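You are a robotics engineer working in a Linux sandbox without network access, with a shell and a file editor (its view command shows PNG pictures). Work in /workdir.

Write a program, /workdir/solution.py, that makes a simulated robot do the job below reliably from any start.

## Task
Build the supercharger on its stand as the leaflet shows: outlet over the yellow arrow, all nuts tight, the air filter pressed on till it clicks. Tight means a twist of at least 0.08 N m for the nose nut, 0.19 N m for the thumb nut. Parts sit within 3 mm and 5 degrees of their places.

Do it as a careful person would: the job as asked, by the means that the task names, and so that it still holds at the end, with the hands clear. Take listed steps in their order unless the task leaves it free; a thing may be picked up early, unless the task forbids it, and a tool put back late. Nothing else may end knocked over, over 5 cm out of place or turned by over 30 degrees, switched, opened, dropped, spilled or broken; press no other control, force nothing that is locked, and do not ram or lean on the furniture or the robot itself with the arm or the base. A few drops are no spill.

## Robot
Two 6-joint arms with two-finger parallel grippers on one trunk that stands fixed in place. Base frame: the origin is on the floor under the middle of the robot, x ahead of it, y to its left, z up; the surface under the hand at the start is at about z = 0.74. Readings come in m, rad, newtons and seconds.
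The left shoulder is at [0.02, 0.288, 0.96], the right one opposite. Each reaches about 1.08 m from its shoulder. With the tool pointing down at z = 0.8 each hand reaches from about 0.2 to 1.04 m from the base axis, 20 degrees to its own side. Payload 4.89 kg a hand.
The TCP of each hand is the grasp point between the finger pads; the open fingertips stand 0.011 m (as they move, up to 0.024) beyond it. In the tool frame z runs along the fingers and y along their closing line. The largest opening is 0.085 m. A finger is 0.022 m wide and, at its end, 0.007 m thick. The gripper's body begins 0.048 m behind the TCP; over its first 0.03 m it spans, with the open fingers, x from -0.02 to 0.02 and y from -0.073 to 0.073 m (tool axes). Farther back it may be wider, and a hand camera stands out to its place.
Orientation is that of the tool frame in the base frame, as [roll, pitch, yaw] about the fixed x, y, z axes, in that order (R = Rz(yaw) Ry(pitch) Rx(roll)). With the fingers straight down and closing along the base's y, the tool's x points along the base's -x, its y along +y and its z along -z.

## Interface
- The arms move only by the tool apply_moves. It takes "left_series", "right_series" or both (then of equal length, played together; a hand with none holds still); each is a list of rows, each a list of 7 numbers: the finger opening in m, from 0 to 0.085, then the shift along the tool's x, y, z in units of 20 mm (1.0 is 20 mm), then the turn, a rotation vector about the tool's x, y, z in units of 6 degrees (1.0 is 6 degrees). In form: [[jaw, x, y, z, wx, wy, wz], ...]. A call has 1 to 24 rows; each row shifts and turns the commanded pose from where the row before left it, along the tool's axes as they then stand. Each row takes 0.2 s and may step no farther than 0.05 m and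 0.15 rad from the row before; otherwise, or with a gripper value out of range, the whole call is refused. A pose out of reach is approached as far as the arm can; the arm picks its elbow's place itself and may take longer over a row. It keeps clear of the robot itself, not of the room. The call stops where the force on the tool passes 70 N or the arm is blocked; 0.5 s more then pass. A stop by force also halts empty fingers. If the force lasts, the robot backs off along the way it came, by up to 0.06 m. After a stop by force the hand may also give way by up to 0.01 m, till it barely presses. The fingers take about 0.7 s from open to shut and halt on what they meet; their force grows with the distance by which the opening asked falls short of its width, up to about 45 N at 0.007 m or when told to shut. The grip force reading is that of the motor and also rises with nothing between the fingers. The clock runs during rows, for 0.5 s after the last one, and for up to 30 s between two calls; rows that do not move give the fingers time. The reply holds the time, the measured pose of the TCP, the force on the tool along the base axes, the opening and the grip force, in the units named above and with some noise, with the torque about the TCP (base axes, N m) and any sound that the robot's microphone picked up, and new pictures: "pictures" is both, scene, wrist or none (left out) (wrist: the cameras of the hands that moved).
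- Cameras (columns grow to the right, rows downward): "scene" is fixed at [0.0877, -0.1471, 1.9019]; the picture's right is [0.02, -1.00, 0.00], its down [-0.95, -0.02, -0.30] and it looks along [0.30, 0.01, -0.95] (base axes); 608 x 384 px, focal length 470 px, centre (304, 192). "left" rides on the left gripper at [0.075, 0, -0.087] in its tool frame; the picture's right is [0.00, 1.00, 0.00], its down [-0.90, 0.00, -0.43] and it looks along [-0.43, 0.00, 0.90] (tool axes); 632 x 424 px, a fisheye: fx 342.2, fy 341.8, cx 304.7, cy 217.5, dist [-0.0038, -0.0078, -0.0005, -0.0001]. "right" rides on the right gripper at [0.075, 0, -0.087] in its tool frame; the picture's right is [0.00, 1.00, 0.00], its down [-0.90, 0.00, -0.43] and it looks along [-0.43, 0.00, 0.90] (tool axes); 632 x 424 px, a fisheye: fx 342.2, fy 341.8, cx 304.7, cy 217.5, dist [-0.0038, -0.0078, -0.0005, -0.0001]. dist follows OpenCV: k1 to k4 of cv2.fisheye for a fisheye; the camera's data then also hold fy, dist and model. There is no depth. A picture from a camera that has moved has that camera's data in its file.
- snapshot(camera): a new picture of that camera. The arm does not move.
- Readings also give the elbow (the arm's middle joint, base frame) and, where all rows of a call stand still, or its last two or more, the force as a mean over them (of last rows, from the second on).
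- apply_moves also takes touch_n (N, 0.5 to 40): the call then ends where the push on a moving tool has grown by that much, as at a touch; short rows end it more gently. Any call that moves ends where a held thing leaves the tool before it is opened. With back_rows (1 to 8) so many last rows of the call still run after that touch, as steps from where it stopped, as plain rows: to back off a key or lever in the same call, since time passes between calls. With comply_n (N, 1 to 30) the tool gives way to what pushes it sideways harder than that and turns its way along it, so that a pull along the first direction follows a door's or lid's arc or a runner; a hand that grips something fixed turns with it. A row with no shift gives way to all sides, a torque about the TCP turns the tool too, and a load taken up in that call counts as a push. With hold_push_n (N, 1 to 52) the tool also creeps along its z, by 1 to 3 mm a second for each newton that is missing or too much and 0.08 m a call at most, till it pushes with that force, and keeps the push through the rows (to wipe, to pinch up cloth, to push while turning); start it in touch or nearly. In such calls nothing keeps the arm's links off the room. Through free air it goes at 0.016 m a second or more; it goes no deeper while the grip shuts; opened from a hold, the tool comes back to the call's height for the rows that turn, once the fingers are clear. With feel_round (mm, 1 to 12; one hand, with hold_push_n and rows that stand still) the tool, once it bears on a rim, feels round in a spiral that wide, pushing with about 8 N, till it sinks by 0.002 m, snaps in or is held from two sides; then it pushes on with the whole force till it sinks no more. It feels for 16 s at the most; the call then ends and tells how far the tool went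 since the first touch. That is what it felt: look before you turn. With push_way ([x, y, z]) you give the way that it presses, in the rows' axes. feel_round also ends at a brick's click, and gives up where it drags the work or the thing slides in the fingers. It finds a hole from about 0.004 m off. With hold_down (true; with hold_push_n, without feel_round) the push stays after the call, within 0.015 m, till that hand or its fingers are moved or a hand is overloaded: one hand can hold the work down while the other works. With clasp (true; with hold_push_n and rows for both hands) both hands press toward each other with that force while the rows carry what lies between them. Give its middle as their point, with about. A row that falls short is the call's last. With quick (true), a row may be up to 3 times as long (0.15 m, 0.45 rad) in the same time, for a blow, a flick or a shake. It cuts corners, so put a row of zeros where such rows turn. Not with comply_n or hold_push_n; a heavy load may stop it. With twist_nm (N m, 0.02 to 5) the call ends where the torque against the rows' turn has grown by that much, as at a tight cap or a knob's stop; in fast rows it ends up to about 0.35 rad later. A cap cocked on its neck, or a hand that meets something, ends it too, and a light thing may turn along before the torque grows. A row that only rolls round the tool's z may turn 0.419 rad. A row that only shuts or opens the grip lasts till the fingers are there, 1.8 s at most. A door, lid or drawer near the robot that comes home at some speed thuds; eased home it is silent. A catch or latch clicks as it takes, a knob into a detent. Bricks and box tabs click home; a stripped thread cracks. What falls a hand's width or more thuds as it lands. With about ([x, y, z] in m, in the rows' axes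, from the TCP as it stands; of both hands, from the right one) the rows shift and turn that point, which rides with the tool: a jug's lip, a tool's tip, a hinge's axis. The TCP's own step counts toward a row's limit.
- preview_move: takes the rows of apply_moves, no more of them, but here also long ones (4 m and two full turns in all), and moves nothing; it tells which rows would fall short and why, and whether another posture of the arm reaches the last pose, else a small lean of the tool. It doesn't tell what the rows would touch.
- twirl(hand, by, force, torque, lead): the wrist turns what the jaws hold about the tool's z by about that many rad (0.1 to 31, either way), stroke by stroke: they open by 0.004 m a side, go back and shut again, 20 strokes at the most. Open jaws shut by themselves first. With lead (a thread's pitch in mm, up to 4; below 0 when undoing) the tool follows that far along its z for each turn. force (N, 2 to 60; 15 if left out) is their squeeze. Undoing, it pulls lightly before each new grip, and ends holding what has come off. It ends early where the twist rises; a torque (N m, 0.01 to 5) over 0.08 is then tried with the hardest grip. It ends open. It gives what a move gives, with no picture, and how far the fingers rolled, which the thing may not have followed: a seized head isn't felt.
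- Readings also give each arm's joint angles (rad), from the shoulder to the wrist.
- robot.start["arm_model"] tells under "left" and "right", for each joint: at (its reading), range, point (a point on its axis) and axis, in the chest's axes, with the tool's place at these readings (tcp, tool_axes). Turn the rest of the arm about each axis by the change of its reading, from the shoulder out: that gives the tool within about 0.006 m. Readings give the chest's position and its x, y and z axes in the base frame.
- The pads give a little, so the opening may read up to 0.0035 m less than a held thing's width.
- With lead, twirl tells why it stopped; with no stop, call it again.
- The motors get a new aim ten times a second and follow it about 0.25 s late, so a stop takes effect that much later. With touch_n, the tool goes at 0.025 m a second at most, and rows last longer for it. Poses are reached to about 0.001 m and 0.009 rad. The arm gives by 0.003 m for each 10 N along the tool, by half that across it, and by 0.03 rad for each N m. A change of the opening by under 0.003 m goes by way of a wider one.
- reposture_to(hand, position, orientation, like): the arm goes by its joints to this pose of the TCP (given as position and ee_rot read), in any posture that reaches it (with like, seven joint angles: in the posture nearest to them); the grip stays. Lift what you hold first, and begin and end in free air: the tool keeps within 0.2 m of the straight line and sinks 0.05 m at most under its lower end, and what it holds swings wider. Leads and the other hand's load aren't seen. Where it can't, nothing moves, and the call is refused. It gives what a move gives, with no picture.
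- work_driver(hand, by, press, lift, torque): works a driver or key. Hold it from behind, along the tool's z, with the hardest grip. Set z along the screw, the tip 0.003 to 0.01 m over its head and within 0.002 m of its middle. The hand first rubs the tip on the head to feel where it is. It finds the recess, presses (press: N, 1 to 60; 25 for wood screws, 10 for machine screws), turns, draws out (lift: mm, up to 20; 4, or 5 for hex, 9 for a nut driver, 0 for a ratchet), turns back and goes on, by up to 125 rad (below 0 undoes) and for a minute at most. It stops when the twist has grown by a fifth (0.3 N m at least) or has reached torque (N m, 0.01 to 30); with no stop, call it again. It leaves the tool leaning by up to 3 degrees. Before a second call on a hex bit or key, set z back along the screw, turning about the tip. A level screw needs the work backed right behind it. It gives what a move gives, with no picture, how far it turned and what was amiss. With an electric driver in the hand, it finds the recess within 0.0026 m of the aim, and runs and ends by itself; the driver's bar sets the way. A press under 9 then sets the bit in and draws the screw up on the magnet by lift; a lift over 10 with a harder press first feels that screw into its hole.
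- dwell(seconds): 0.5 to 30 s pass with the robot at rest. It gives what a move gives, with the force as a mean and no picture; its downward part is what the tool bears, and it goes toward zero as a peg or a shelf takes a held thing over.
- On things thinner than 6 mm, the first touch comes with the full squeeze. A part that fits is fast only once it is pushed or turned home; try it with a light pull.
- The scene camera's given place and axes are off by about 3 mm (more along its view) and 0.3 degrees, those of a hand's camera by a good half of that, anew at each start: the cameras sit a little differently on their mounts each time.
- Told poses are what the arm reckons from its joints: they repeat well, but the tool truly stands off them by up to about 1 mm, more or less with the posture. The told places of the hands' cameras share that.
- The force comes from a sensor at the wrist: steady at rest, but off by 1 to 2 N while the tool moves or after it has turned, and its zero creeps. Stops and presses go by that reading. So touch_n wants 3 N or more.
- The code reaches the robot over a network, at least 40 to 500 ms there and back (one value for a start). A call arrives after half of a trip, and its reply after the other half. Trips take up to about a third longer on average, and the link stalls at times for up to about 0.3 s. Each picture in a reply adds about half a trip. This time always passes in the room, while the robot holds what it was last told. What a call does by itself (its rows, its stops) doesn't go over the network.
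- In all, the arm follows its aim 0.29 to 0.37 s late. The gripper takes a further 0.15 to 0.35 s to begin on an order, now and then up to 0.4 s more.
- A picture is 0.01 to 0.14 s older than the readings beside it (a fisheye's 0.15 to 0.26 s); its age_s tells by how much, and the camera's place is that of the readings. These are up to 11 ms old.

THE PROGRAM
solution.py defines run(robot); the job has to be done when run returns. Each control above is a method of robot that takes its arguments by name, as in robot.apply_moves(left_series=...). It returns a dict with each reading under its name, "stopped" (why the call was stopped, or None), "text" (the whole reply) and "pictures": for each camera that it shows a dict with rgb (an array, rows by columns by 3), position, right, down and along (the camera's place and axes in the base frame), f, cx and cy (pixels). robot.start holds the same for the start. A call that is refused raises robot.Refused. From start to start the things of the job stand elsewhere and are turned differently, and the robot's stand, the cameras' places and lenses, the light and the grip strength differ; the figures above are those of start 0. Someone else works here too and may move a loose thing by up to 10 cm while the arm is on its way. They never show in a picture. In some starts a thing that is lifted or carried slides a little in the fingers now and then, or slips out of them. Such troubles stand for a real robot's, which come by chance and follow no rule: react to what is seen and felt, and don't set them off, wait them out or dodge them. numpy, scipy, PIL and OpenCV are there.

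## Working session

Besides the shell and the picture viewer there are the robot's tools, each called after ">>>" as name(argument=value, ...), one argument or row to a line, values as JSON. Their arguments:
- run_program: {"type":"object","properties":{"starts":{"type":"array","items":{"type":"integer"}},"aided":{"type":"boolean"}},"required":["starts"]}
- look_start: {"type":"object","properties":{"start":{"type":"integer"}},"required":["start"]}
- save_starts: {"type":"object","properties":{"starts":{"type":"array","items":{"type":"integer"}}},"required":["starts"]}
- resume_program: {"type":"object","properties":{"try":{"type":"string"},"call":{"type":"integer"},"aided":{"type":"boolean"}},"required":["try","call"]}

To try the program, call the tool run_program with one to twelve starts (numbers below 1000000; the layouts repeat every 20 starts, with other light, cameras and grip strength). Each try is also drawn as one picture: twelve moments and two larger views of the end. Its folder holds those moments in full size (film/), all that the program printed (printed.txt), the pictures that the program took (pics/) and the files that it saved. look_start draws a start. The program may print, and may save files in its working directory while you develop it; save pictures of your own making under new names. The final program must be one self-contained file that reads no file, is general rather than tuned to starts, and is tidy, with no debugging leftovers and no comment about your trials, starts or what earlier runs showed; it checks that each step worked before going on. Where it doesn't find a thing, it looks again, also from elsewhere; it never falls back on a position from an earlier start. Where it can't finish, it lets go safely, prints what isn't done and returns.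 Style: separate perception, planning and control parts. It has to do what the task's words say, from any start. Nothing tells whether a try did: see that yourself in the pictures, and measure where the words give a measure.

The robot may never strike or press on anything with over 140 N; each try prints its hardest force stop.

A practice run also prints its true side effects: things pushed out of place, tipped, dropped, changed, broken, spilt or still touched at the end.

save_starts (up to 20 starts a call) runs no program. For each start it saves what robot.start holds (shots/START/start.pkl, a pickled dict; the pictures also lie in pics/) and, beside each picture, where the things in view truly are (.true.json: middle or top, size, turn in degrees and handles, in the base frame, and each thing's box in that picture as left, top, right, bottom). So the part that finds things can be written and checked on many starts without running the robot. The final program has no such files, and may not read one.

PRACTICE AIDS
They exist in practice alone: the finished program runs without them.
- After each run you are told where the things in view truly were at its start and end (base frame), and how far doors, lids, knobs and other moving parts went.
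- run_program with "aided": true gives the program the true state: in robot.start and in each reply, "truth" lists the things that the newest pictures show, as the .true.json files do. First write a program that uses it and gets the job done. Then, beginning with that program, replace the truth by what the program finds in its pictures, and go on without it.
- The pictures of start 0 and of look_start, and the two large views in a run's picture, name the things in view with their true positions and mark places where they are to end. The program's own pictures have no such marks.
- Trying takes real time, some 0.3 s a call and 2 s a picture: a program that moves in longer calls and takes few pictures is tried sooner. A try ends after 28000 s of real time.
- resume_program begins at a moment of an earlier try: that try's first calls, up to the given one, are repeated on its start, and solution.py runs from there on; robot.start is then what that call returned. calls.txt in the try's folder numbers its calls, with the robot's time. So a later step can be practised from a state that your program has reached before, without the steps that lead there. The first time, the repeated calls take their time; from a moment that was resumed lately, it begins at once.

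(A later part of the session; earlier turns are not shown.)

View /workdir/tmp/a.png

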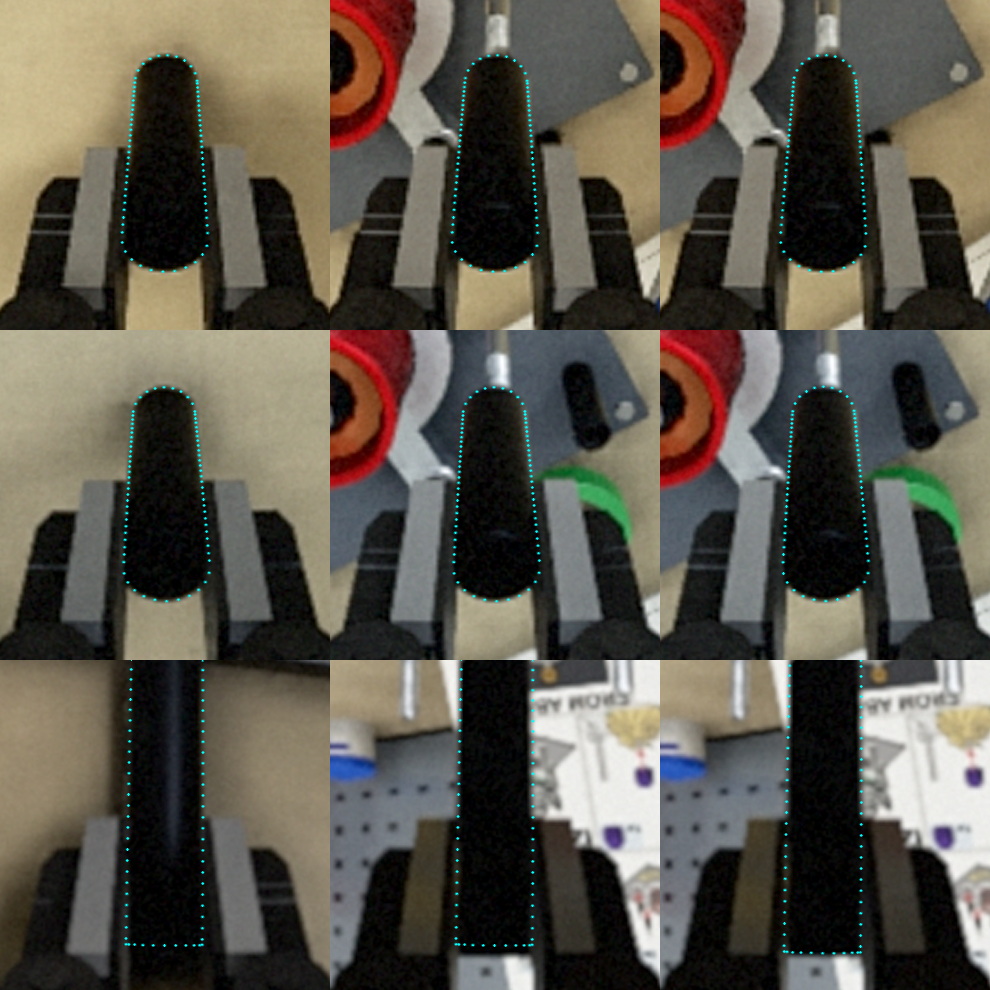

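```bash
cd /workdir && wc -l src/*.py && cat mk.sh && cat src/00_head.py src/10_kit.py
```

```text
  305 src/00_head.py
  134 src/10_kit.py
  251 src/20_see.py
  221 src/30_bench.py
  307 src/40_plan.py
  185 src/50_control.py
  389 src/60_job.py
 1792 total
#!/bin/bash
# ./mk.sh final | ./mk.sh 'dict(stop=3)' [extra.py]
cd /workdir; cat src/*.py > main.py
if [ "$1" = final ]; then cp main.py solution.py; else { cat main.py; echo; [ -n "$2" ] && cat "$2"; echo "CFG=${1:-dict()}"; cat dev/wrap.py; } > solution.py; fi
python3 -m py_compile solution.py && python3 -m pyflakes main.py 2>/dev/null; wc -l main.py
"""Builds the supercharger on its stand, in the order of the leaflet.

Sections: geometry, the kit, perception, planning, control, the job.
Lengths are in metres and angles in radians unless a name says otherwise.
"""
import heapq
from copy import copy
from dataclasses import dataclass, field, replace
from functools import cached_property, lru_cache
from itertools import count, cycle, islice

import cv2
import numpy as np
from scipy.optimize import least_squares
from scipy.spatial import Delaunay, cKDTree
from scipy.spatial.transform import Rotation

# ======================================================================
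# Geometry
# ======================================================================

MM = 0.001
DEG = np.pi / 180
UP = np.array([0.0, 0.0, 1.0])
LEVERS = np.repeat([1, 0.05], 3)        # a turn counts as the shift that it makes 5 cm out
FINGERS_DOWN = np.diag([-1.0, 1.0, -1.0])


def rot_z(angle):
    c, s = np.cos(angle), np.sin(angle)
    return np.array([[c, -s, 0], [s, c, 0], [0, 0, 1]])


def rot_y(angle):
    c, s = np.cos(angle), np.sin(angle)
    return np.array([[c, 0, s], [0, 1, 0], [-s, 0, c]])


def wrap(angle, period=2 * np.pi):
    return (angle + period / 2) % period - period / 2


def heading(angle):
    return np.array([np.cos(angle), np.sin(angle), 0.0])


def unit(v):
    return v / (np.linalg.norm(v, axis=-1, keepdims=True) + 1e-12)


def gap(a, b):
    """Distance between two points as seen from above."""
    return float(np.hypot(a[0] - b[0], a[1] - b[1]))


def at_height(p, z):
    return np.array([p[0], p[1], z])


def mm(*values):
    return np.array(values, float) * MM


def grid(*ticks):
    return np.stack(np.meshgrid(*ticks, indexing="ij"), -1).reshape(-1, len(ticks))


@dataclass(frozen=True, eq=False)
class Frame:
    """Place of a thing: the middle of its foot, and its axes as columns."""
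    origin: np.ndarray = field(default_factory=lambda: np.zeros(3))
    axes: np.ndarray = field(default_factory=lambda: np.eye(3))

    @property
    def yaw(self):
        return float(np.arctan2(-self.axes[0, 1], self.axes[1, 1]))

    @property
    def upright(self):
        return self.axes[2, 2] > 0.9

    @property
    def inverse(self):
        return self.relative(Frame())

    def to_world(self, points):
        return np.asarray(points) @ self.axes.T + self.origin

    def to_local(self, points):
        return (np.asarray(points) - self.origin) @ self.axes

    def carry(self, inner):
        return Frame(self.to_world(inner.origin), self.axes @ inner.axes)

    def relative(self, outer):
        return Frame(self.to_local(outer.origin), self.axes.T @ outer.axes)

    def step_to(self, other):
        """Shift and rotation vector from this frame to the other, along this one's axes."""
        step = self.relative(other)
        return np.r_[step.origin, Rotation.from_matrix(step.axes).as_rotvec()]

    def distance_to(self, other):
        return float(np.linalg.norm(self.step_to(other) * LEVERS))

    def stepped(self, step):
        return self.carry(Frame(step[:3], Rotation.from_rotvec(step[3:]).as_matrix()))

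    def shifted(self, by):
        return Frame(self.origin + by, self.axes)

    def turned(self, turn, about):
        return Frame(about + turn @ (self.origin - about), turn @ self.axes)


@dataclass(frozen=True, eq=False)
class Pose:
    """A tool pose with a level closing line; tilt swings the fingertips toward the heading yaw."""
    p: np.ndarray
    yaw: float
    tilt: float = 0.0

    @classmethod
    def nearest(cls, frame):
        along = frame.axes[:, 2]
        return cls(frame.origin, frame.yaw, float(np.arctan2(along @ heading(frame.yaw), -along[2])))

    @cached_property
    def frame(self):
        return Frame(self.p, rot_z(self.yaw) @ rot_y(-self.tilt) @ FINGERS_DOWN)

    def shifted(self, by):
        return replace(self, p=self.p + by)

    def at(self, z):
        return replace(self, p=at_height(self.p, z))

    def swung(self, angle, about):
        return Pose(about + rot_z(angle) @ (self.p - about), self.yaw + angle, self.tilt)


def outside_by(excess):
    """Signed distance to a body, from how far a point exceeds it along each of its directions."""
    return np.linalg.norm(np.maximum(excess, 0), axis=-1) + np.minimum(excess.max(-1), 0)


def circle(radius, z):
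    """Points round a circle about the z axis, and their tangents."""
    angle = np.linspace(0, 2 * np.pi, int(np.clip(radius / (0.3 * MM), 20, 90)), endpoint=False)
    c, s = np.cos(angle), np.sin(angle)
    return np.c_[radius * c, radius * s, np.full_like(c, z)], np.c_[-s, c, np.zeros_like(c)]


def segment(a, b):
    """Points along a straight line, and their tangents."""
    count = int(np.clip(np.linalg.norm(b - a) / (2 * MM), 1, 30))
    share = (np.arange(count)[:, None] + 0.5) / count
    return a + share * (b - a), np.tile(unit(b - a), (count, 1))


@dataclass(frozen=True, eq=False)
class Tube:
    """A cylinder about the z axis of its frame; crisp names those of its edges that show in a picture."""
    radius: float
    low: float
    high: float
    bore: float
    paint: str
    crisp: str
    frame: Frame

    @property
    def bounds(self):
        return np.array([[-self.radius, -self.radius, self.low], [self.radius, self.radius, self.high]])

    @property
    def hull(self):
        return np.vstack([circle(self.radius, z)[0][::2] for z in np.linspace(self.low, self.high, 3)])

    def distance(self, q, hollow):
        rho = np.hypot(q[..., 0], q[..., 1])
        across = np.maximum(rho - self.radius, self.bore - rho if hollow and self.bore else -1)
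        return outside_by(np.stack([across, np.maximum(self.low - q[..., 2], q[..., 2] - self.high)], -1))

    def edges(self, eye):
        found = [circle(r, z) for r in (self.radius, self.bore) if r
                 for end, z in (("foot", self.low), ("top", self.high)) if end in self.crisp]
        for z, end_shows in ((self.low, eye[2] < self.low), (self.high, eye[2] > self.high)) * ("outline" in self.crisp):
            points, tangents = circle(self.radius, z)
            outermost = (points[:, :2] @ eye[:2] > self.radius ** 2) != end_shows
            found.append((points[outermost], tangents[outermost]))
        span = np.hypot(eye[0], eye[1])
        if span > self.radius and "sides" in self.crisp:
            for side in (-1, 1):
                foot = self.radius * heading(np.arctan2(eye[1], eye[0]) + side * np.arccos(self.radius / span))
                found.append(segment(foot + self.low * UP, foot + self.high * UP))
        return found


@dataclass(frozen=True, eq=False)
class Ball:
    radius: float
    paint: str
    frame: Frame

    @property
    def bounds(self):
        return np.outer([-1, 1], np.full(3, self.radius))

    @property
    def hull(self):
        return self.radius * unit(grid(*np.linspace(*self.bounds, 4).T))

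    def distance(self, q, hollow):
        return np.linalg.norm(q, axis=-1) - self.radius

    def edges(self, eye):
        sine = self.radius / np.linalg.norm(eye)
        facing = Rotation.align_vectors([eye], [UP])[0]
        return [tuple(facing.apply(v) for v in circle(self.radius * np.sqrt(1 - sine ** 2), self.radius * sine))]


@dataclass(frozen=True, eq=False)
class Box:
    bounds: np.ndarray
    paint: str
    crisp: str
    frame: Frame

    @property
    def hull(self):
        return grid(*np.linspace(*self.bounds, 5).T)

    def distance(self, q, hollow):
        return outside_by(np.maximum(self.bounds[0] - q, q - self.bounds[1]))

    def edges(self, eye):
        corner = grid(*self.bounds.T)
        return [segment(corner[i], corner[i | bit]) for i in range(8) for bit in (1, 2, 4)
                if not i & bit and ("sides" if bit == 1 else "top" if i & 1 else "foot") in self.crisp]


def tube(radius, low, high, paint, bore=0, crisp="top sides foot", at=(0, 0, 0), axes=np.eye(3)):
    """A Tube, from sizes in millimetres."""
    return Tube(*mm(radius, low, high, bore), paint, crisp, Frame(mm(*at), axes))


def box(x, y, z, paint, crisp="top sides foot", axes=np.eye(3)):
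    """A Box, from its three ranges in millimetres."""
    return Box(np.sort(np.array([x, y, z]).T * MM, axis=0), paint, crisp, Frame(axes=axes))


class Shape:
    """A rigid thing as a union of painted solids; other solids round it may hide some of its edges."""

    def __init__(self, *solids, among=()):
        self.solids, self.among = solids, among

    def placed(self, frame):
        """The solids as they stand when the shape is at that place."""
        return [replace(solid, frame=frame.carry(solid.frame)) for solid in self.solids]

    def distance(self, points, hollow=True):
        return np.min([s.distance(s.frame.to_local(points), hollow) for s in self.solids], axis=0)

    @lru_cache(maxsize=None)
    def shell(self, step, offset=0.0):
        """Points a step apart on the outside, or that far off it, with their normals and paints."""
        points, normals, paints = [], [], []
        for solid in self.solids:
            low, high = solid.bounds + np.array([[-1], [1]]) * (offset + 0.45 * step)
            q = grid(*[np.linspace(a, b, int((b - a) / step) + 2) for a, b in zip(low, high)])
            miss = solid.distance(q, False) - offset
            q, miss = q[abs(miss) < step / 2], miss[abs(miss) < step / 2]
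            normal = unit(np.stack([solid.distance(q + d, False) - solid.distance(q - d, False)
                                    for d in 1e-5 * np.eye(3)], -1))
            q = q - normal * miss[:, None]
            keep = self.distance(solid.frame.to_world(q + 0.1 * MM * normal), not offset) > offset
            if not offset:
                keep &= solid.distance(q, True) < 0.1 * MM
            points.append(solid.frame.to_world(q[keep]))
            normals.append(normal[keep] @ solid.frame.axes.T)
            paints += [solid.paint] * keep.sum()
        return np.vstack(points), np.vstack(normals), np.array(paints)

    def hides(self, points, eye):
        """Which points the shape covers as seen from the eye."""
        steps = 0.4 * MM * np.arange(2, 40) ** 1.6
        rays = points[:, None] + unit(eye - points)[:, None] * steps[:, None]
        return (self.distance(rays) < -0.12 * MM).any(axis=1)

    def edges(self, eye):
        """The edge points that show from the eye, and their tangents."""
        points, tangents = [], []
        for solid in self.solids:
            others = [other for other in self.solids if other is not solid and other.paint == solid.paint]
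            for p, t in solid.edges(solid.frame.to_local(eye)):
                p = solid.frame.to_world(p)
                free = Shape(*others).distance(p) > 0.1 * MM if others else np.ones(len(p), bool)
                points.append(p[free])
                tangents.append(t[free] @ solid.frame.axes.T)
        points, tangents = np.vstack(points), np.vstack(tangents)
        shown = ~Shape(*self.solids, *self.among).hides(points, eye)
        return points[shown], tangents[shown]


# ======================================================================
# The kit and the hand (sizes in millimetres)
# ======================================================================

QUARTERS = np.arange(4) * 90 * DEG
STUDS = [71 * heading(angle) for angle in QUARTERS]
STUD_TOP = 144 * MM
SHAFT_TOP = 146 * MM
LYING = rot_y(90 * DEG)
BENCH_TOP = 0.74
CRADLE = 3 * MM

STAND = Shape(
    box((-95.1, 95.1), (-95.1, 95.1), (0, 10), "slate", crisp="top"),
    box((-46, -36), (-78, -42), (9, 10.3), "gold", crisp=""),
    box((-76, -62), (-75, -25), (9, 10.3), "gold", crisp=""),
    *[tube(3.7, 10, 13, "grey", crisp="top", at=corner) for corner in grid([-86, 86], [-86, 86], [0])],
    tube(44, 10, 26, "grey", bore=28.8, crisp="top"),
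    tube(28.7, 10, 20, "grey", crisp=""),
    tube(13, 20, 20.6, "copper", bore=9.3, crisp="top"),
    *[box((40, 71), (-9, 9), (10, 26), "grey", crisp="top", axes=rot_z(angle)) for angle in QUARTERS],
    *[tube(10.6, 10, 26, "grey", crisp="top", at=stud) for stud in STUDS],
    *[tube(2.75, 26, 143, "steel", crisp="sides", at=stud) for stud in STUDS],
    *[tube(2.1, 143, 144, "steel", crisp="top", at=stud) for stud in STUDS])
RACK = Shape(
    box((-25, 25), (-23, 177), (0, 8), "grey"),
    tube(16, 8, 22, "grey"),
    *[tube(2.5, 8, 28, "steel", at=(0, 48 + 36 * peg, 0), crisp="") for peg in range(4)])
LEANING = rot_y(-63 * DEG)
LEAFLET = Shape(box((0, 300), (-210, 210), (-2, 0), "grey", crisp="top", axes=LEANING))
LEAFLET_FOOT = Shape(*[box(x, y, (-1, 0), paint, axes=LEANING) for paint, x, y in (
    ("grey", (0, 25), (-210, 210)), ("grey", (25, 150), (-210, -185)), ("grey", (25, 150), (185, 210)),
    ("bench", (-30, 0), (-240, 240)), ("bench", (0, 100), (-240, -210)), ("bench", (0, 100), (210, 240)))])


@dataclass(frozen=True, eq=False)
class Kind:
    """A sort of part: what it looks like and how it is held."""
    name: str
    shape: Shape
    height: float
    radius: float
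    width: float           # between the pads
    hold: float            # height of the fingertips over its foot
    count: int = 1
    symmetry: int = 0      # how often it repeats in a turn; 0 if it is round
    reversible: bool = False


def kind(name, solids, height, radius, width, hold, **traits):
    return Kind(name, Shape(*solids), *mm(height, radius, width, hold), **traits)


ROTOR = kind("rotor", [
    tube(11.5, 24, 61, "dark", crisp="sides foot"), tube(9.5, 61, 65, "dark", crisp=""),
    tube(7, 65, 79.3, "steel"), tube(4.9, 0, 132, "steel", crisp="top sides"), tube(2.8, 132, 144, "steel")],
    height=144, radius=12, width=10, hold=105)
STATOR = kind("stator", [
    tube(22.6, 0, 5, "copper", bore=13, crisp="foot"), tube(23.8, 5, 45, "dark", crisp="sides"),
    tube(23, 45, 50, "copper", bore=13, crisp="top")],
    height=50, radius=24, width=48, hold=38, reversible=True)
JACKET = kind("cooling jacket", [tube(28.9, 0.5, 57.5, "red", bore=24.5)],
              height=58, radius=29, width=58, hold=48, reversible=True)
SPACER = kind("spacer", [tube(6.8, 0.3, 54.6, "black", bore=3.5, crisp="outline sides")],
              height=55, radius=7, width=13.5, hold=41, count=4, reversible=True)
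PLATE = kind("back plate", [
    tube(56, 0, 8, "grey", bore=13.2), tube(20, 8, 18, "grey", bore=13.2),
    *[box((50, 66), (-7, 7), (0, 8), "grey", axes=rot_z(angle), crisp="") for angle in QUARTERS],
    *[tube(10, 0.5, 8, "grey ear", bore=4.5, at=stud) for stud in STUDS]],
    height=18, radius=81, width=40, hold=9.5, symmetry=4)
BEARING = kind("bearing", [
    tube(13, 0.3, 11.5, "steel", bore=5.3), tube(13, 11, 11.6, "grey", bore=11, crisp=""),
    tube(11, 11, 12, "rose", bore=7.6, crisp="top")],
    height=12, radius=13, width=26, hold=6, reversible=True)
SEAL = kind("seal ring", [tube(29, 0, 16, "green", bore=20)],
            height=16, radius=29, width=58, hold=4, reversible=True)
COLLAR = kind("shaft collar", [tube(8.4, 0.3, 9.7, "copper", bore=5.2)],
              height=10, radius=8.5, width=16.5, hold=3, reversible=True)
WHEEL = kind("compressor wheel", [
    tube(30, 0, 2.5, "gold"), tube(22, 2.5, 8, "gold", crisp=""), tube(15, 8, 20, "gold", crisp=""),
    tube(8.7, 20, 26.3, "gold", bore=5.1, crisp="top")],
    height=26, radius=30, width=58.5, hold=0.9)
NOSE_NUT = kind("nose nut", [tube(8.5, 0, 10.8, "purple", crisp="sides foot"), Ball(8.9 * MM, "purple", Frame(mm(0, 0, 10.8)))],
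                height=20, radius=9, width=17.2, hold=3)
VOLUTE = kind("volute", [
    tube(54, 0, 30, "steel", crisp=""), tube(38, 30, 44, "grey", bore=22.5, crisp=""),
    tube(25.8, 44, 70, "grey", bore=22.5),
    *[tube(9, 0.5, 30, "steel", bore=4.5, at=stud, crisp="sides foot") for stud in STUDS],
    *[tube(9, 30, 36.7, "grey ear", bore=4.5, at=stud, crisp="top") for stud in STUDS],
    tube(16, 0, 60, "steel", at=(0, -46.5, 20), axes=LYING, crisp="sides"),
    tube(16, 60, 110, "grey pipe", at=(0, -46.5, 20), axes=LYING, crisp="sides top")],
    height=70, radius=81, width=52, hold=47, symmetry=1)
THUMB_NUT = kind("thumb nut", [tube(7, 0, 5, "steel", crisp=""), tube(12.2, 5.5, 16.8, "gold", bore=3.2)],
                 height=17, radius=12.5, width=24.8, hold=4, count=4)
COUPLER = kind("outlet coupler", [tube(20.5, 0, 46, "blue", bore=16.5)],
               height=46, radius=20.5, width=40.7, hold=10, reversible=True)
FILTER = kind("air filter", [
    tube(29.5, 1, 13, "black"), tube(28, 13, 50, "red", crisp=""), tube(25.9, 50, 54.5, "black")],
    height=55, radius=30, width=53, hold=32)
PLAINEST_FIRST = [SEAL, NOSE_NUT, COUPLER, PLATE, VOLUTE, WHEEL, JACKET, FILTER, STATOR, THUMB_NUT, BEARING, COLLAR,
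                  SPACER, ROTOR]

ROTOR_IN_RACK = Frame(mm(0, 0, 10))
FULL_RACK = Shape(*RACK.solids, *ROTOR.shape.placed(ROTOR_IN_RACK))

WIDEST = 0.085
PALM = 0.048
PAD_HALF_WIDTH = 0.011
CAMERA = mm(75, 0, -87)


def fingertip(opening):
    """How far the fingertips stand beyond the TCP."""
    return np.sqrt(0.05715 ** 2 - (opening / 2 - 0.0049) ** 2) - 0.0325


def fingers(opening_mm):
    """Pads and linkage in the tool's frame."""
    half, tip = opening_mm / 2, fingertip(opening_mm * MM) / MM
    links = [(11, half, half + 7.5, tip - 38, tip), (14, half, half + 20, tip - 45, tip - 34),
             (20, half, half + 32, tip - 66, tip - 41), (20, min(half, 20), 66, -95, -62),
             (14, half, (half + 32 + 66) / 2, -62, tip - 60)]
    return Shape(*[box((-depth, depth), (side * inner, side * outer), (low, high), "black")
                   for side in (-1, 1) for depth, inner, outer, low, high in links])


@lru_cache(maxsize=None)
def hand_points(opening_mm):
    """Points on the fingers, body, camera and wrist in the tool's frame."""
    near = Shape(*fingers(opening_mm).solids, box((-20, 20), (-45, 45), (-95, -48), "black"))
    far = Shape(tube(45, -300, -78, "black"), box((35, 100), (-25, 25), (-130, -72), "black"))
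    return np.vstack([near.shell(5 * MM)[0], far.shell(10 * MM)[0]])
```

```bash
cd /workdir && cat src/20_see.py
```

```text
# ======================================================================
# Perception
# ======================================================================

GLANCE = 8      # so few points are tried at each place in the first pass of a search


def ramp(x, zero, one):
    return np.clip((x - zero) / (one - zero), 0, 1)


def paint_maps(rgb):
    """How well each pixel fits each paint, judged against the colour of the bench top."""
    rgb = cv2.GaussianBlur(rgb.astype(np.float32), (0, 0), 0.7)
    log = np.log(rgb + 8)
    redness, yellowness, light = log[..., 0] - log[..., 1], log[..., 1] - log[..., 2], log.max(-1)
    bench = (redness > 0.02) & (redness < 0.35) & (yellowness > 0.12) & (yellowness < 0.6) & (light > np.log(70))
    if not bench.any():
        bench[:] = True
    r, y, v = (channel - np.median(channel[bench]) for channel in (redness, yellowness, light))
    glare = 0.6 * ramp(rgb[..., 0], 225, 250) * ramp(y, -0.25, -0.12)
    neutral = ramp(y, -0.07, -0.15) * ramp(y, -0.6, -0.45) * ramp(abs(r + 0.1), 0.25, 0.15)
    return {
        "bench": ramp(np.hypot(r, y), 0.1, 0.06) * ramp(v, -0.9, -0.6),
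        "black": ramp(v, -1.0, -2.1) * ramp(r, 0.5, 0.3),
        "dark": ramp(v, -0.7, -1.7) * ramp(r, 0.5, 0.3),
        "slate": neutral * ramp(v, 0.15, -0.1) * ramp(v, -1.6, -1.3),
        "grey": neutral * ramp(v, -1.1, -0.6),
        "red": ramp(r, 0.35, 0.6) * ramp(y - 0.3 * r, -0.15, -0.3),
        "copper": np.maximum(ramp(r, 0.08, 0.25) * ramp(y - 0.3 * r, -0.4, -0.25) * ramp(y - r, 0.35, 0.1), glare),
        "rose": ramp(r - 0.42 * y, 0.03, 0.09) * ramp(y - 0.4 * r, 0.0, -0.08) * ramp(v, -0.5, -0.2) * ramp(r, 1, 0.7),
        "gold": np.maximum(ramp(y, 0.15, 0.35) * ramp(y - r, 0.0, 0.2) * ramp(r, -0.3, -0.15), glare),
        "green": ramp(r, -0.25, -0.45) * ramp(y, -0.25, -0.1),
        "blue": ramp(y, -0.5, -0.7) * ramp(r, -0.2, -0.4),
        "purple": ramp(y, -0.4, -0.7) * ramp(r, -0.05, 0.1)}


def told_camera(picture):
    return Frame(np.array(picture["position"]), np.array([picture[k] for k in ("right", "down", "along")]).T)


class View:
    """One picture with its camera; a hand's picture also knows the hand that is in it."""

    def __init__(self, picture, tool=None, opening=None, mount=Frame()):
        self.picture, self.tool = picture, tool
        self.camera = told_camera(picture).carry(mount)
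        self.paints = {name: image.astype(np.float32) for name, image in paint_maps(picture["rgb"]).items()}
        self.tones = cv2.GaussianBlur((picture["rgb"].astype(np.float32) / 255) ** 1.2, (0, 0), 0.8)
        self.clear = np.ones(picture["rgb"].shape[:2], np.float32)
        if tool:
            self.clear[-20:] = 0
            self.clear = self.without(fingers(round(opening / MM)).placed(tool)).clear

    @property
    def eye(self):
        return self.camera.origin

    def project(self, points, camera=None):
        q = (camera or self.camera).to_local(points)
        lens = self.picture
        if lens.get("model") == "fisheye":
            off_axis = np.hypot(q[..., 0], q[..., 1]) + 1e-12
            angle = np.arctan2(off_axis, q[..., 2])
            scale = angle * np.polyval([*lens["dist"][::-1], 1], np.minimum(angle, 1.5) ** 2) / off_axis
        else:
            scale = 1 / np.maximum(q[..., 2], 1e-6)
        centre = [lens["cx"] - 0.5, lens["cy"] - 0.5]
        return q[..., :2] * scale[..., None] * [lens["f"], lens.get("fy", lens["f"])] + centre

    @staticmethod
    def sample(image, pixels):
        """The image between its pixels, and zero outside it."""
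        table = pixels.reshape(-1, pixels.shape[-2], 2).astype(np.float32)
        values = np.concatenate([cv2.remap(image, table[i:i + 30000], None, cv2.INTER_LINEAR)
                                 for i in range(0, len(table), 30000)])
        return values.reshape(pixels.shape[:-1] + image.shape[2:])

    def remounted(self, mount):
        view = copy(self)
        view.camera = told_camera(self.picture).carry(mount)
        return view

    def without(self, solids):
        """This view with the given solids blotted out."""
        mask = np.ones_like(self.clear)
        for solid in solids:
            pixels = self.project(solid.frame.to_world(solid.hull)).astype(np.int32)
            cv2.fillConvexPoly(mask, cv2.convexHull(pixels), 0)
        view = copy(self)
        view.clear = self.clear * cv2.erode(mask, np.ones((7, 7)))
        return view

    def frames(self, points):
        """Which points lie within the picture's borders."""
        pixels = self.project(points)
        return ((pixels > 0) & (pixels < self.clear.shape[::-1])).all(-1)

    def shows(self, point):
        return self.sample(self.clear, self.project(point[None]))[0] > 0.5


@lru_cache(maxsize=None)
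def swatches(shape, slack):
    """For each paint, points on the shape; and points just beside it. All come with their normals.

    A second word after a paint marks a feature that is judged by itself. Bare steel is not judged.
    """
    extent = max(np.ptp(solid.bounds, axis=0).max() for solid in shape.solids)
    step = max(extent / 60, 0.8 * MM)
    skin, skin_normals, paints = shape.shell(step)
    halo, halo_normals, _ = shape.shell(1.5 * step, 3.5 * MM + extent / 50 + slack)
    shuffled = np.random.default_rng(0).permutation
    patches = {}
    for paint in sorted(set(paints) - {"steel"}):
        chosen = shuffled(np.flatnonzero(paints == paint))
        patches[paint] = skin[chosen], skin_normals[chosen]
    corners = np.vstack([solid.frame.to_world(solid.hull) for solid in shape.solids])
    chosen = shuffled(np.flatnonzero((halo_normals @ corners.T).max(1) < (halo_normals * halo).sum(1) + extent / 20))
    return patches, (halo[chosen], halo_normals[chosen])


def likeness(shape, origins, axes, views, count=200, slack=0.0):
    """For each place, how far the pictures show the shape's paints on it and not beside it (1 at best).

    With slack, a place that is off by about that much still does well. Glossy black faces
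    that are seen aslant mirror what is round them, so they count for little.
    """
    patches, halo = swatches(shape, slack)

    def mean_paint(points, normals, paints, weigh, unseen):
        points, normals = points @ axes.T, normals @ axes.T
        total, weight = np.zeros((len(paints), len(origins))), np.zeros(len(origins))
        for view in views:
            near = view.frames(origins + points.mean(0))
            if near.any():
                pixels = view.project(origins[near, None] + points)
                share = weigh(unit(view.eye - origins[near] - points.mean(0)) @ normals.T)
                share *= view.sample(view.clear, pixels) / (share.sum(1, keepdims=True) + 1e-9)
                share *= share.sum(1, keepdims=True)
                weight[near] += share.sum(1)
                total[:, near] += [(share * (view.sample(view.paints[paint.split()[0]], pixels) - unseen)).sum(1)
                                   for paint in paints]
        return unseen + total / np.maximum(weight, min(0.15 * len(views), 0.6))

    contrast = np.vstack([mean_paint(points[:count], normals[:count], [paint],
                                     lambda facing: facing.clip(0) ** (3 if paint == "black" else 1), 0)
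                          for paint, (points, normals) in patches.items()])
    if count > GLANCE and "bench" not in patches:
        contrast -= mean_paint(halo[0][:2 * count], halo[1][:2 * count], list(patches),
                               lambda facing: np.exp(-(facing / 0.25) ** 2), 1)
    contrast = contrast.clip(0)
    return contrast.mean(0) if slack else (contrast.mean(0) + contrast.min(0)) / 2


def climb(shape, frame, views, step, turn):
    """Slides and turns a place on the level to where the likeness is greatest."""
    around = grid(np.arange(-2, 3), np.arange(-2, 3), [0]) / 2
    middle = np.mean([points.mean(0) for points, _ in swatches(shape, 0.0)[0].values()], axis=0)
    for scale, slack in ((1, step / 2), (1, 0.0), (0.5, 0.0), (0.5, 0.0), (0.2, 0.0)):
        turned = [frame.turned(rot_z(a), frame.to_world(middle)) for a in {0, -turn * scale, turn * scale}]
        scores = np.array([likeness(shape, f.origin + around * step * scale, f.axes, views, 150, slack)
                           for f in turned])
        which, where = np.unravel_index(scores.argmax(), scores.shape)
        frame = turned[which].shifted(around[where] * step * scale)
    return float(scores.max()), frame


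def search(shape, rests, spots, step, views, most):
    """The likeliest places of a shape that rests in one of the given ways on one of the spots."""
    scores = np.ones((len(rests), len(spots)))
    for count, keep in ((GLANCE, scores.size), (30, 8000), (120, 400))[2 * (scores.size <= 400):]:
        chosen = scores >= max(0.08, np.sort(scores, axis=None)[-min(keep, scores.size)])
        scores[:] = 0
        for row, rest, short in zip(scores, rests, chosen):
            if short.any():
                row[short] = likeness(shape, spots[short] + rest.origin, rest.axes, views, count, step / 2)
    found = []
    while len(found) < most and scores.max() > 0.08:
        which, where = np.unravel_index(scores.argmax(), scores.shape)
        score, frame = climb(shape, rests[which].shifted(spots[where]), views, step, 6 * DEG * (len(rests) > 1))
        if len(rests) > 1:
            turned = [rest.shifted(frame.carry(rests[which].inverse).origin) for rest in rests]
            best = max(turned, key=lambda f: likeness(shape, f.origin[None], f.axes, views, 100, step / 2)[0])
            score, frame = max((score, frame), climb(shape, best, views, step / 2, 6 * DEG), key=lambda item: item[0])
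        found.append((score, frame))
        scores[:, np.linalg.norm(spots - spots[where], axis=1) < 3 * step] = 0
    return sorted(found, key=lambda item: -item[0])


def trace_edges(view, camera, points, tangents, reach):
    """Looks across each expected edge for a true one: which points show, the normals, and the offsets in pixels."""
    pixels = view.project(points, camera)
    normals = unit(view.project(points + 0.1 * MM * tangents, camera) - pixels)[:, ::-1] * [1, -1]
    offsets = np.arange(-reach - 1, reach + 1.01, 0.5)
    across = pixels[:, None] + offsets[:, None] * normals[:, None]
    profile = view.sample(view.tones, across)
    slope = np.linalg.norm((profile[:, 2:] - profile[:, :-2]) / (profile.mean(1, keepdims=True) + 0.08), axis=-1)
    before, here, after = slope[:, :-2], slope[:, 1:-1], slope[:, 2:]
    merit = (here >= before) * (here > after) * (here > 0.042) * np.sqrt(here) * np.exp(-(offsets[2:-2] / reach) ** 2)
    best = np.arange(len(points)), merit.argmax(1)
    finer = 0.25 * (after - before)[best] / np.maximum((2 * here - before - after)[best], 1e-6)
    miss = np.where(merit[best] > 0, offsets[2:-2][best[1]] + finer, np.nan)
    return view.sample(view.clear, across).min(1) > 0.5, pixels, normals, miss


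@dataclass(frozen=True)
class Fit:
    frame: Frame
    mount: Frame       # how the camera sits off its told place
    support: float     # share of the expected edges that the pictures show


def fit_edges(shape, frame, views, spread, mount_spread=(0,) * 6, reaches=(5, 3, 2, 2), axes=np.eye(3)):
    """Moves a shape onto the edges in the pictures.

    The spreads say how far the shape may shift along and turn about the given axes, and the camera likewise.
    """
    spread = np.r_[spread, mount_spread]
    free = np.flatnonzero(spread)
    pivot = Frame(frame.origin, axes)

    def place(x):
        values = np.zeros(12)
        values[free] = x * spread[free]
        return pivot.stepped(values[:6]).carry(pivot.relative(frame)), Frame().stepped(values[6:])

    def residuals(x, traces):
        moved, mount = place(x)
        out = [((view.project(moved.to_world(points), view.camera.carry(mount)) - pixels) * normals).sum(1)
               for view, points, pixels, normals in traces]
        out = [2.5 * np.sign(e) * np.sqrt(np.log1p((e / softness) ** 2) * 30 / max(len(e), 30)) * softness
               for e in out]
        return np.concatenate(out + [x])

    x = np.zeros(len(free))
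    outlines = [(view, *shape.edges(frame.to_local(view.eye))) for view in views]
    for reach in reaches:
        moved, mount = place(x)
        softness, traces, misses = reach / 4, [], [[]]
        for view, points, tangents in (outline for outline in outlines if len(outline[1])):
            shown, pixels, normals, miss = trace_edges(view, view.camera.carry(mount), moved.to_world(points),
                                                       tangents @ moved.axes.T, reach)
            misses.append(miss[shown])
            good = shown & np.isfinite(miss)
            traces.append((view, points[good], (pixels + miss[:, None] * normals)[good], normals[good]))
        x = least_squares(residuals, x, args=(traces,), max_nfev=12).x
    misses = np.concatenate(misses)
    return Fit(*place(x), float((abs(misses) < 1.2).sum() / max(len(misses), 20)))
```

```bash
cd /workdir && cat src/30_bench.py
```

```text
@dataclass(eq=False)
class Part:
    kind: Kind
    frame: Frame
    merit: float = 1.0     # how well the pictures showed it there

    @property
    def middle(self):
        return self.frame.to_world(UP * self.kind.height / 2)

    @property
    def solids(self):
        return self.kind.shape.placed(self.frame)


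def turns(count, span=2 * np.pi):
    return [Frame(axes=rot_z(span * i / count)) for i in range(count)]


def rests(kind, lying):
    """The ways in which a part may rest on the bench, with its middle over the origin."""
    if not lying:
        return turns(24 // kind.symmetry, 2 * np.pi / kind.symmetry) if kind.symmetry else [Frame()]
    on_side = Frame(np.array([-kind.height / 2, 0, kind.radius + (CRADLE if kind is COUPLER else 0)]), LYING)
    return [turn.carry(on_side) for turn in (turns(10, np.pi) if kind.reversible else turns(20))]


def measure(part, views, reaches=(6, 3, 2)):
    """A resting part at the place where its edges fit the pictures, with the merit of that sighting."""
    kind = part.kind
    views = [view for view in views if view.shows(part.middle)] or views
    turn = 0.1 if kind.symmetry or not part.frame.upright else 0
    fit = fit_edges(kind.shape, part.frame, views, [4 * MM, 4 * MM, 0, 0, 0, turn], reaches=reaches)
    colour = likeness(kind.shape, fit.frame.origin[None], fit.frame.axes, views)[0]
    return Part(kind, fit.frame, colour * fit.support)


def pinched(part, view):
    """Where a resting part is once the pads have shut on it, which should move it only along their closing line."""
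    shape, level = part.kind.shape, rot_z(view.tool.yaw)
    turn = 0.05 if part.kind.symmetry or not part.frame.upright else 0
    frame = part.frame.shifted(-view.tool.axes[:, 1] * view.tool.to_local(part.middle)[1])
    fit = fit_edges(shape, frame, [view], [0.3 * MM, MM, 0, 0, 0, turn], axes=level)
    others = [fit_edges(shape, frame.shifted(off * level[:, 0]), [view], [2 * MM, MM, 0, 0, 0, turn], axes=level)
              for off in mm(-10, -5, 0, 5, 10)] if fit.support < 0.75 else []
    return max([replace(fit, support=fit.support + 0.2)] + others, key=lambda fit: fit.support).frame


def seen_grip(kind, grip, view, usual=0.0):
    """How a part sits in the hand by one picture, given how it sat last and the support that its edges had then.

    A picture hardly tells how far off a thing is, so a slide is taken to go downward unless that fits badly.
    """
    level, last = rot_z(view.tool.yaw), view.tool.carry(grip)
    fit = fit_edges(kind.shape, last, [view], [0.2 * MM, 0.3 * MM, 2 * MM, 0, 0.005, 0], reaches=(4, 3, 2), axes=level)
    if fit.support < 0.88 * usual:
        pads = view.tool.to_world(mm(0, 0, 10))
        guesses = [last.turned(level @ rot_y(angle) @ level.T, pads).shifted(-slide * UP)
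                   for angle in np.arange(-3, 4) * 5 * DEG for slide in mm(0, 5, 10, 16)]
        fits = [fit_edges(kind.shape, guess, [view], [0.5 * MM, 0.5 * MM, 3 * MM, 0, 0.04, 0], reaches=(7, 4, 2), axes=level)
                for guess in guesses]
        best = max(fits, key=lambda fit: fit.support - 0.3 * abs(last.step_to(fit.frame)[3:]).max())
        fit = best if best.support > fit.support + 0.1 else fit
    return replace(fit, frame=view.tool.relative(fit.frame))


def calibrate(stand, views):
    """The stand's true place and how one hand's camera sits on its mount, from several of its pictures."""
    stand = climb(STAND, stand, views, 8 * MM, 3 * DEG)[1]
    return fit_edges(STAND, stand, views, [5 * MM, 5 * MM, 0.1 * MM, 0, 0, 0.05], [2 * MM] * 3 + [0.003] * 3,
                     reaches=(8, 5, 3, 2, 2))


def find_stand(views):
    """The stand's rough place, or None."""
    spots = grid(np.arange(0.25, 1.1, 0.02), np.arange(-0.6, 0.6, 0.02), [BENCH_TOP])
    found = search(STAND, turns(24), spots, 0.02, views, 3)
    return found[0][1] if found and found[0][0] > 0.25 else None


class Bench:
    """What is known of the things on the bench."""
    BELIEVED = 0.16

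    def __init__(self, stand):
        self.stand = stand
        self.outline = self.rack = self.leaflet = None
        self.loose, self.seated = [], []
        self.refuted = []      # sightings that a closer look did not bear out
        self.balked = []       # poses in which a pick came to nothing

    @property
    def top(self):
        return self.stand.origin[2]

    def missing(self, kind):
        return kind.count - sum(part.kind is kind for part in self.loose + self.seated)

    def on_stand(self, part):
        return abs(self.stand.to_local(part.middle)[:2]).max() < STAND.solids[0].bounds[1, 0] + part.kind.radius

    def known_solids(self, but=None):
        """All that could hide a loose part."""
        solids = [solid for solid in STAND.placed(self.stand) if solid.bounds[1, 2] > 30 * MM]
        solids += LEAFLET.placed(self.leaflet) if self.leaflet else []
        return solids + [solid for part in self.loose + self.seated if part is not but for solid in part.solids]

    def in_front_of(self, part, eye):
        """The known solids that may hide some of a part from the eye."""
        return [solid for solid in self.known_solids(but=part)
                if solid.frame.to_world(solid.hull)[:, 2].max() > part.middle[2]
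                and gap(solid.frame.to_world(solid.bounds.mean(0)), eye) < gap(part.middle, eye)]

    def floor(self, spots):
        height = np.full(len(spots), self.top)
        for frame, shape in ((self.stand, STAND), (self.rack, RACK)):
            if frame:
                low, high = shape.solids[0].bounds
                local = frame.to_local(spots)[:, :2]
                height[((local > low[:2]) & (local < high[:2])).all(1)] += high[2]
        return height

    def spots(self, step, near, within, radius=0.0):
        """Places where a thing of that radius could rest, each at the height of what it would rest on."""
        spots = grid(*[near[i] + np.arange(-within, within + step / 2, step) for i in (0, 1)], [self.top])
        spots = spots[(np.hypot(*(spots - near)[:, :2].T) <= within) & (self.outline.find_simplex(spots[:, :2]) >= 0)
                      & (np.hypot(*(spots - self.stand.origin)[:, :2].T) > 0.04 + 1.2 * radius)]
        if self.leaflet:
            local = self.leaflet.to_local(spots)
            spots = spots[(local[:, 0] < 0) | (abs(local[:, 1]) > 0.21)]
        spots[:, 2] = self.floor(spots)
        return spots

    def find_outline(self, views):
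        """The bench top is the largest patch that all pictures show in its colour."""
        ticks = [self.stand.origin[i] + np.arange(-0.7, 0.7, 0.01) for i in (0, 1)]
        cells = grid(*ticks, [self.top]).reshape(len(ticks[0]), -1, 3)
        pixels = [view.project(cells) for view in views]
        bare = sum(view.sample(view.paints["bench"] * view.clear, p) for view, p in zip(views, pixels))
        seen = sum(view.sample(view.clear, p) for view, p in zip(views, pixels))
        patch = cv2.morphologyEx((bare > 0.7 * seen + 0.1).astype(np.uint8), cv2.MORPH_OPEN, np.ones((3, 3)))
        _, labels, stats, _ = cv2.connectedComponentsWithStats(patch)
        large = 1 + np.flatnonzero(stats[1:, cv2.CC_STAT_AREA] > 0.2 * stats[1:, cv2.CC_STAT_AREA].max())
        middle, size, angle = cv2.minAreaRect(cells[np.isin(labels, large), :2].astype(np.float32))
        self.outline = Delaunay(cv2.boxPoints((middle, (size[0] + 0.02, size[1] + 0.02), angle)))

    def find_leaflet(self, views):
        facing_robot = [Frame(axes=rot_z(angle * DEG)) for angle in range(-40, 41, 8)]
        found = search(LEAFLET_FOOT, facing_robot, self.spots(0.02, self.stand.origin, 0.45), 0.02, views, 3)
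        if found and found[0][0] > 0.3:
            spread = [10 * MM, 10 * MM, 0, 0, 0, 0.05]
            self.leaflet = fit_edges(LEAFLET, found[0][1], views, spread, reaches=(12, 6, 3)).frame

    def find_rack(self, views, near, within):
        """The rack, and the rotor that stands in it."""
        places = [frame for _, frame in search(FULL_RACK, turns(24), self.spots(0.012, near, within), 0.012, views, 3)]
        fits = [fit_edges(FULL_RACK, frame, views, [5 * MM, 5 * MM, 0, 0, 0, 0.1], reaches=(7, 4, 2)) for frame in places]
        best = max(fits, key=lambda fit: fit.support, default=None)
        if best and best.support > 0.45:
            rotor = Part(ROTOR, best.frame.carry(ROTOR_IN_RACK))
            self.rack = best.frame
            self.loose += [rotor] if measure(rotor, views, (2,)).merit > self.BELIEVED else []

    def sightings(self, kind, views, near, within, toppled):
        """Candidates for parts of a kind, the best first."""
        step = float(np.clip(0.7 * kind.radius, 5 * MM, 15 * MM))
        spots = self.spots(step, near, within, kind.radius)
        can_lie = kind in (SPACER, COUPLER) or toppled and not kind.symmetry
        can_stand = kind is not COUPLER or toppled
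        found = [measure(Part(kind, frame), views)
                 for lying, possible in ((False, can_stand), (True, can_lie)) if possible
                 for _, frame in search(kind.shape, rests(kind, lying), spots, step, views, self.missing(kind) + 2)]
        return sorted(found, key=lambda part: (
            any(other.kind is kind and gap(other.middle, part.middle) < 0.01 for other in self.refuted), -part.merit))

    def take_stock(self, views, near, within, toppled=False):
        """Looks in the pictures for the parts that are missing; what is found is blotted out for the next ones."""
        if self.missing(ROTOR):
            self.find_rack(views, near, within)
        views = [view.without(self.known_solids()) for view in views]
        for kind in filter(self.missing, PLAINEST_FIRST):
            bright = [] if kind is SPACER else STAND.placed(self.stand)[1:]
            for part in self.sightings(kind, [view.without(bright) for view in views], near, within, toppled):
                if self.missing(kind) and measure(part, views, (2,)).merit > self.BELIEVED:
                    self.loose.append(part)
                    views = [view.without(part.solids) for view in views]

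    def check(self, part, *views):
        """Whether the first picture still shows a part at its place; if so, that place is measured anew in all."""
        twins = [solid for other in self.loose if other.kind is part.kind and other is not part for solid in other.solids]
        views = [view.without(twins + self.in_front_of(part, view.eye)) for view in views]
        around = grid(*[np.arange(-12, 13, 2)] * 2, [0]) * MM
        guesses = [part.frame] + [frame for _, frame in search(part.kind.shape, [part.frame], around, 2 * MM, views[:1], 2)]
        found, both = (max((measure(Part(part.kind, frame), some, (4, 3, 2)) for frame in guesses), key=lambda p: p.merit)
                       for some in (views[:1], views))
        if found.merit < 0.75 * self.BELIEVED:
            self.refuted.append(part)
            return False
        found = both if both.merit > 0.7 * found.merit else found
        part.frame, part.merit = found.frame, found.merit
        return True

    def seating(self, kind, place, way_out, views):
        """How well the pictures show a part at a place on the stand, and how far it stands off along the way out."""
        assembly = Shape(*STAND.placed(self.stand), *[solid for part in self.seated for solid in part.solids])
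        shape = Shape(*kind.shape.solids, among=assembly.placed(place.inverse))
        axes = Rotation.align_vectors([way_out], [UP])[0].as_matrix()
        fit = fit_edges(shape, place, views, [0.3 * MM, 0.3 * MM, 2 * MM, 0, 0, 0], reaches=(4, 3, 2), axes=axes)
        return fit.support, float((fit.frame.origin - place.origin) @ way_out)

    def review(self, view, target):
        """Checks a part and its neighbours against a new picture, and follows those that were moved."""
        around = target.middle
        neighbours = [part for part in self.loose if gap(part.middle, around) < 0.14 and view.shows(part.middle)]
        doubted = [part for part in {target, *neighbours} if not self.check(part, view)]
        self.loose = [part for part in self.loose if part not in doubted]
        if doubted:
            self.take_stock([view], around, 0.22)
        self.loose += [part for part in doubted if part is not target and self.missing(part.kind)]
```

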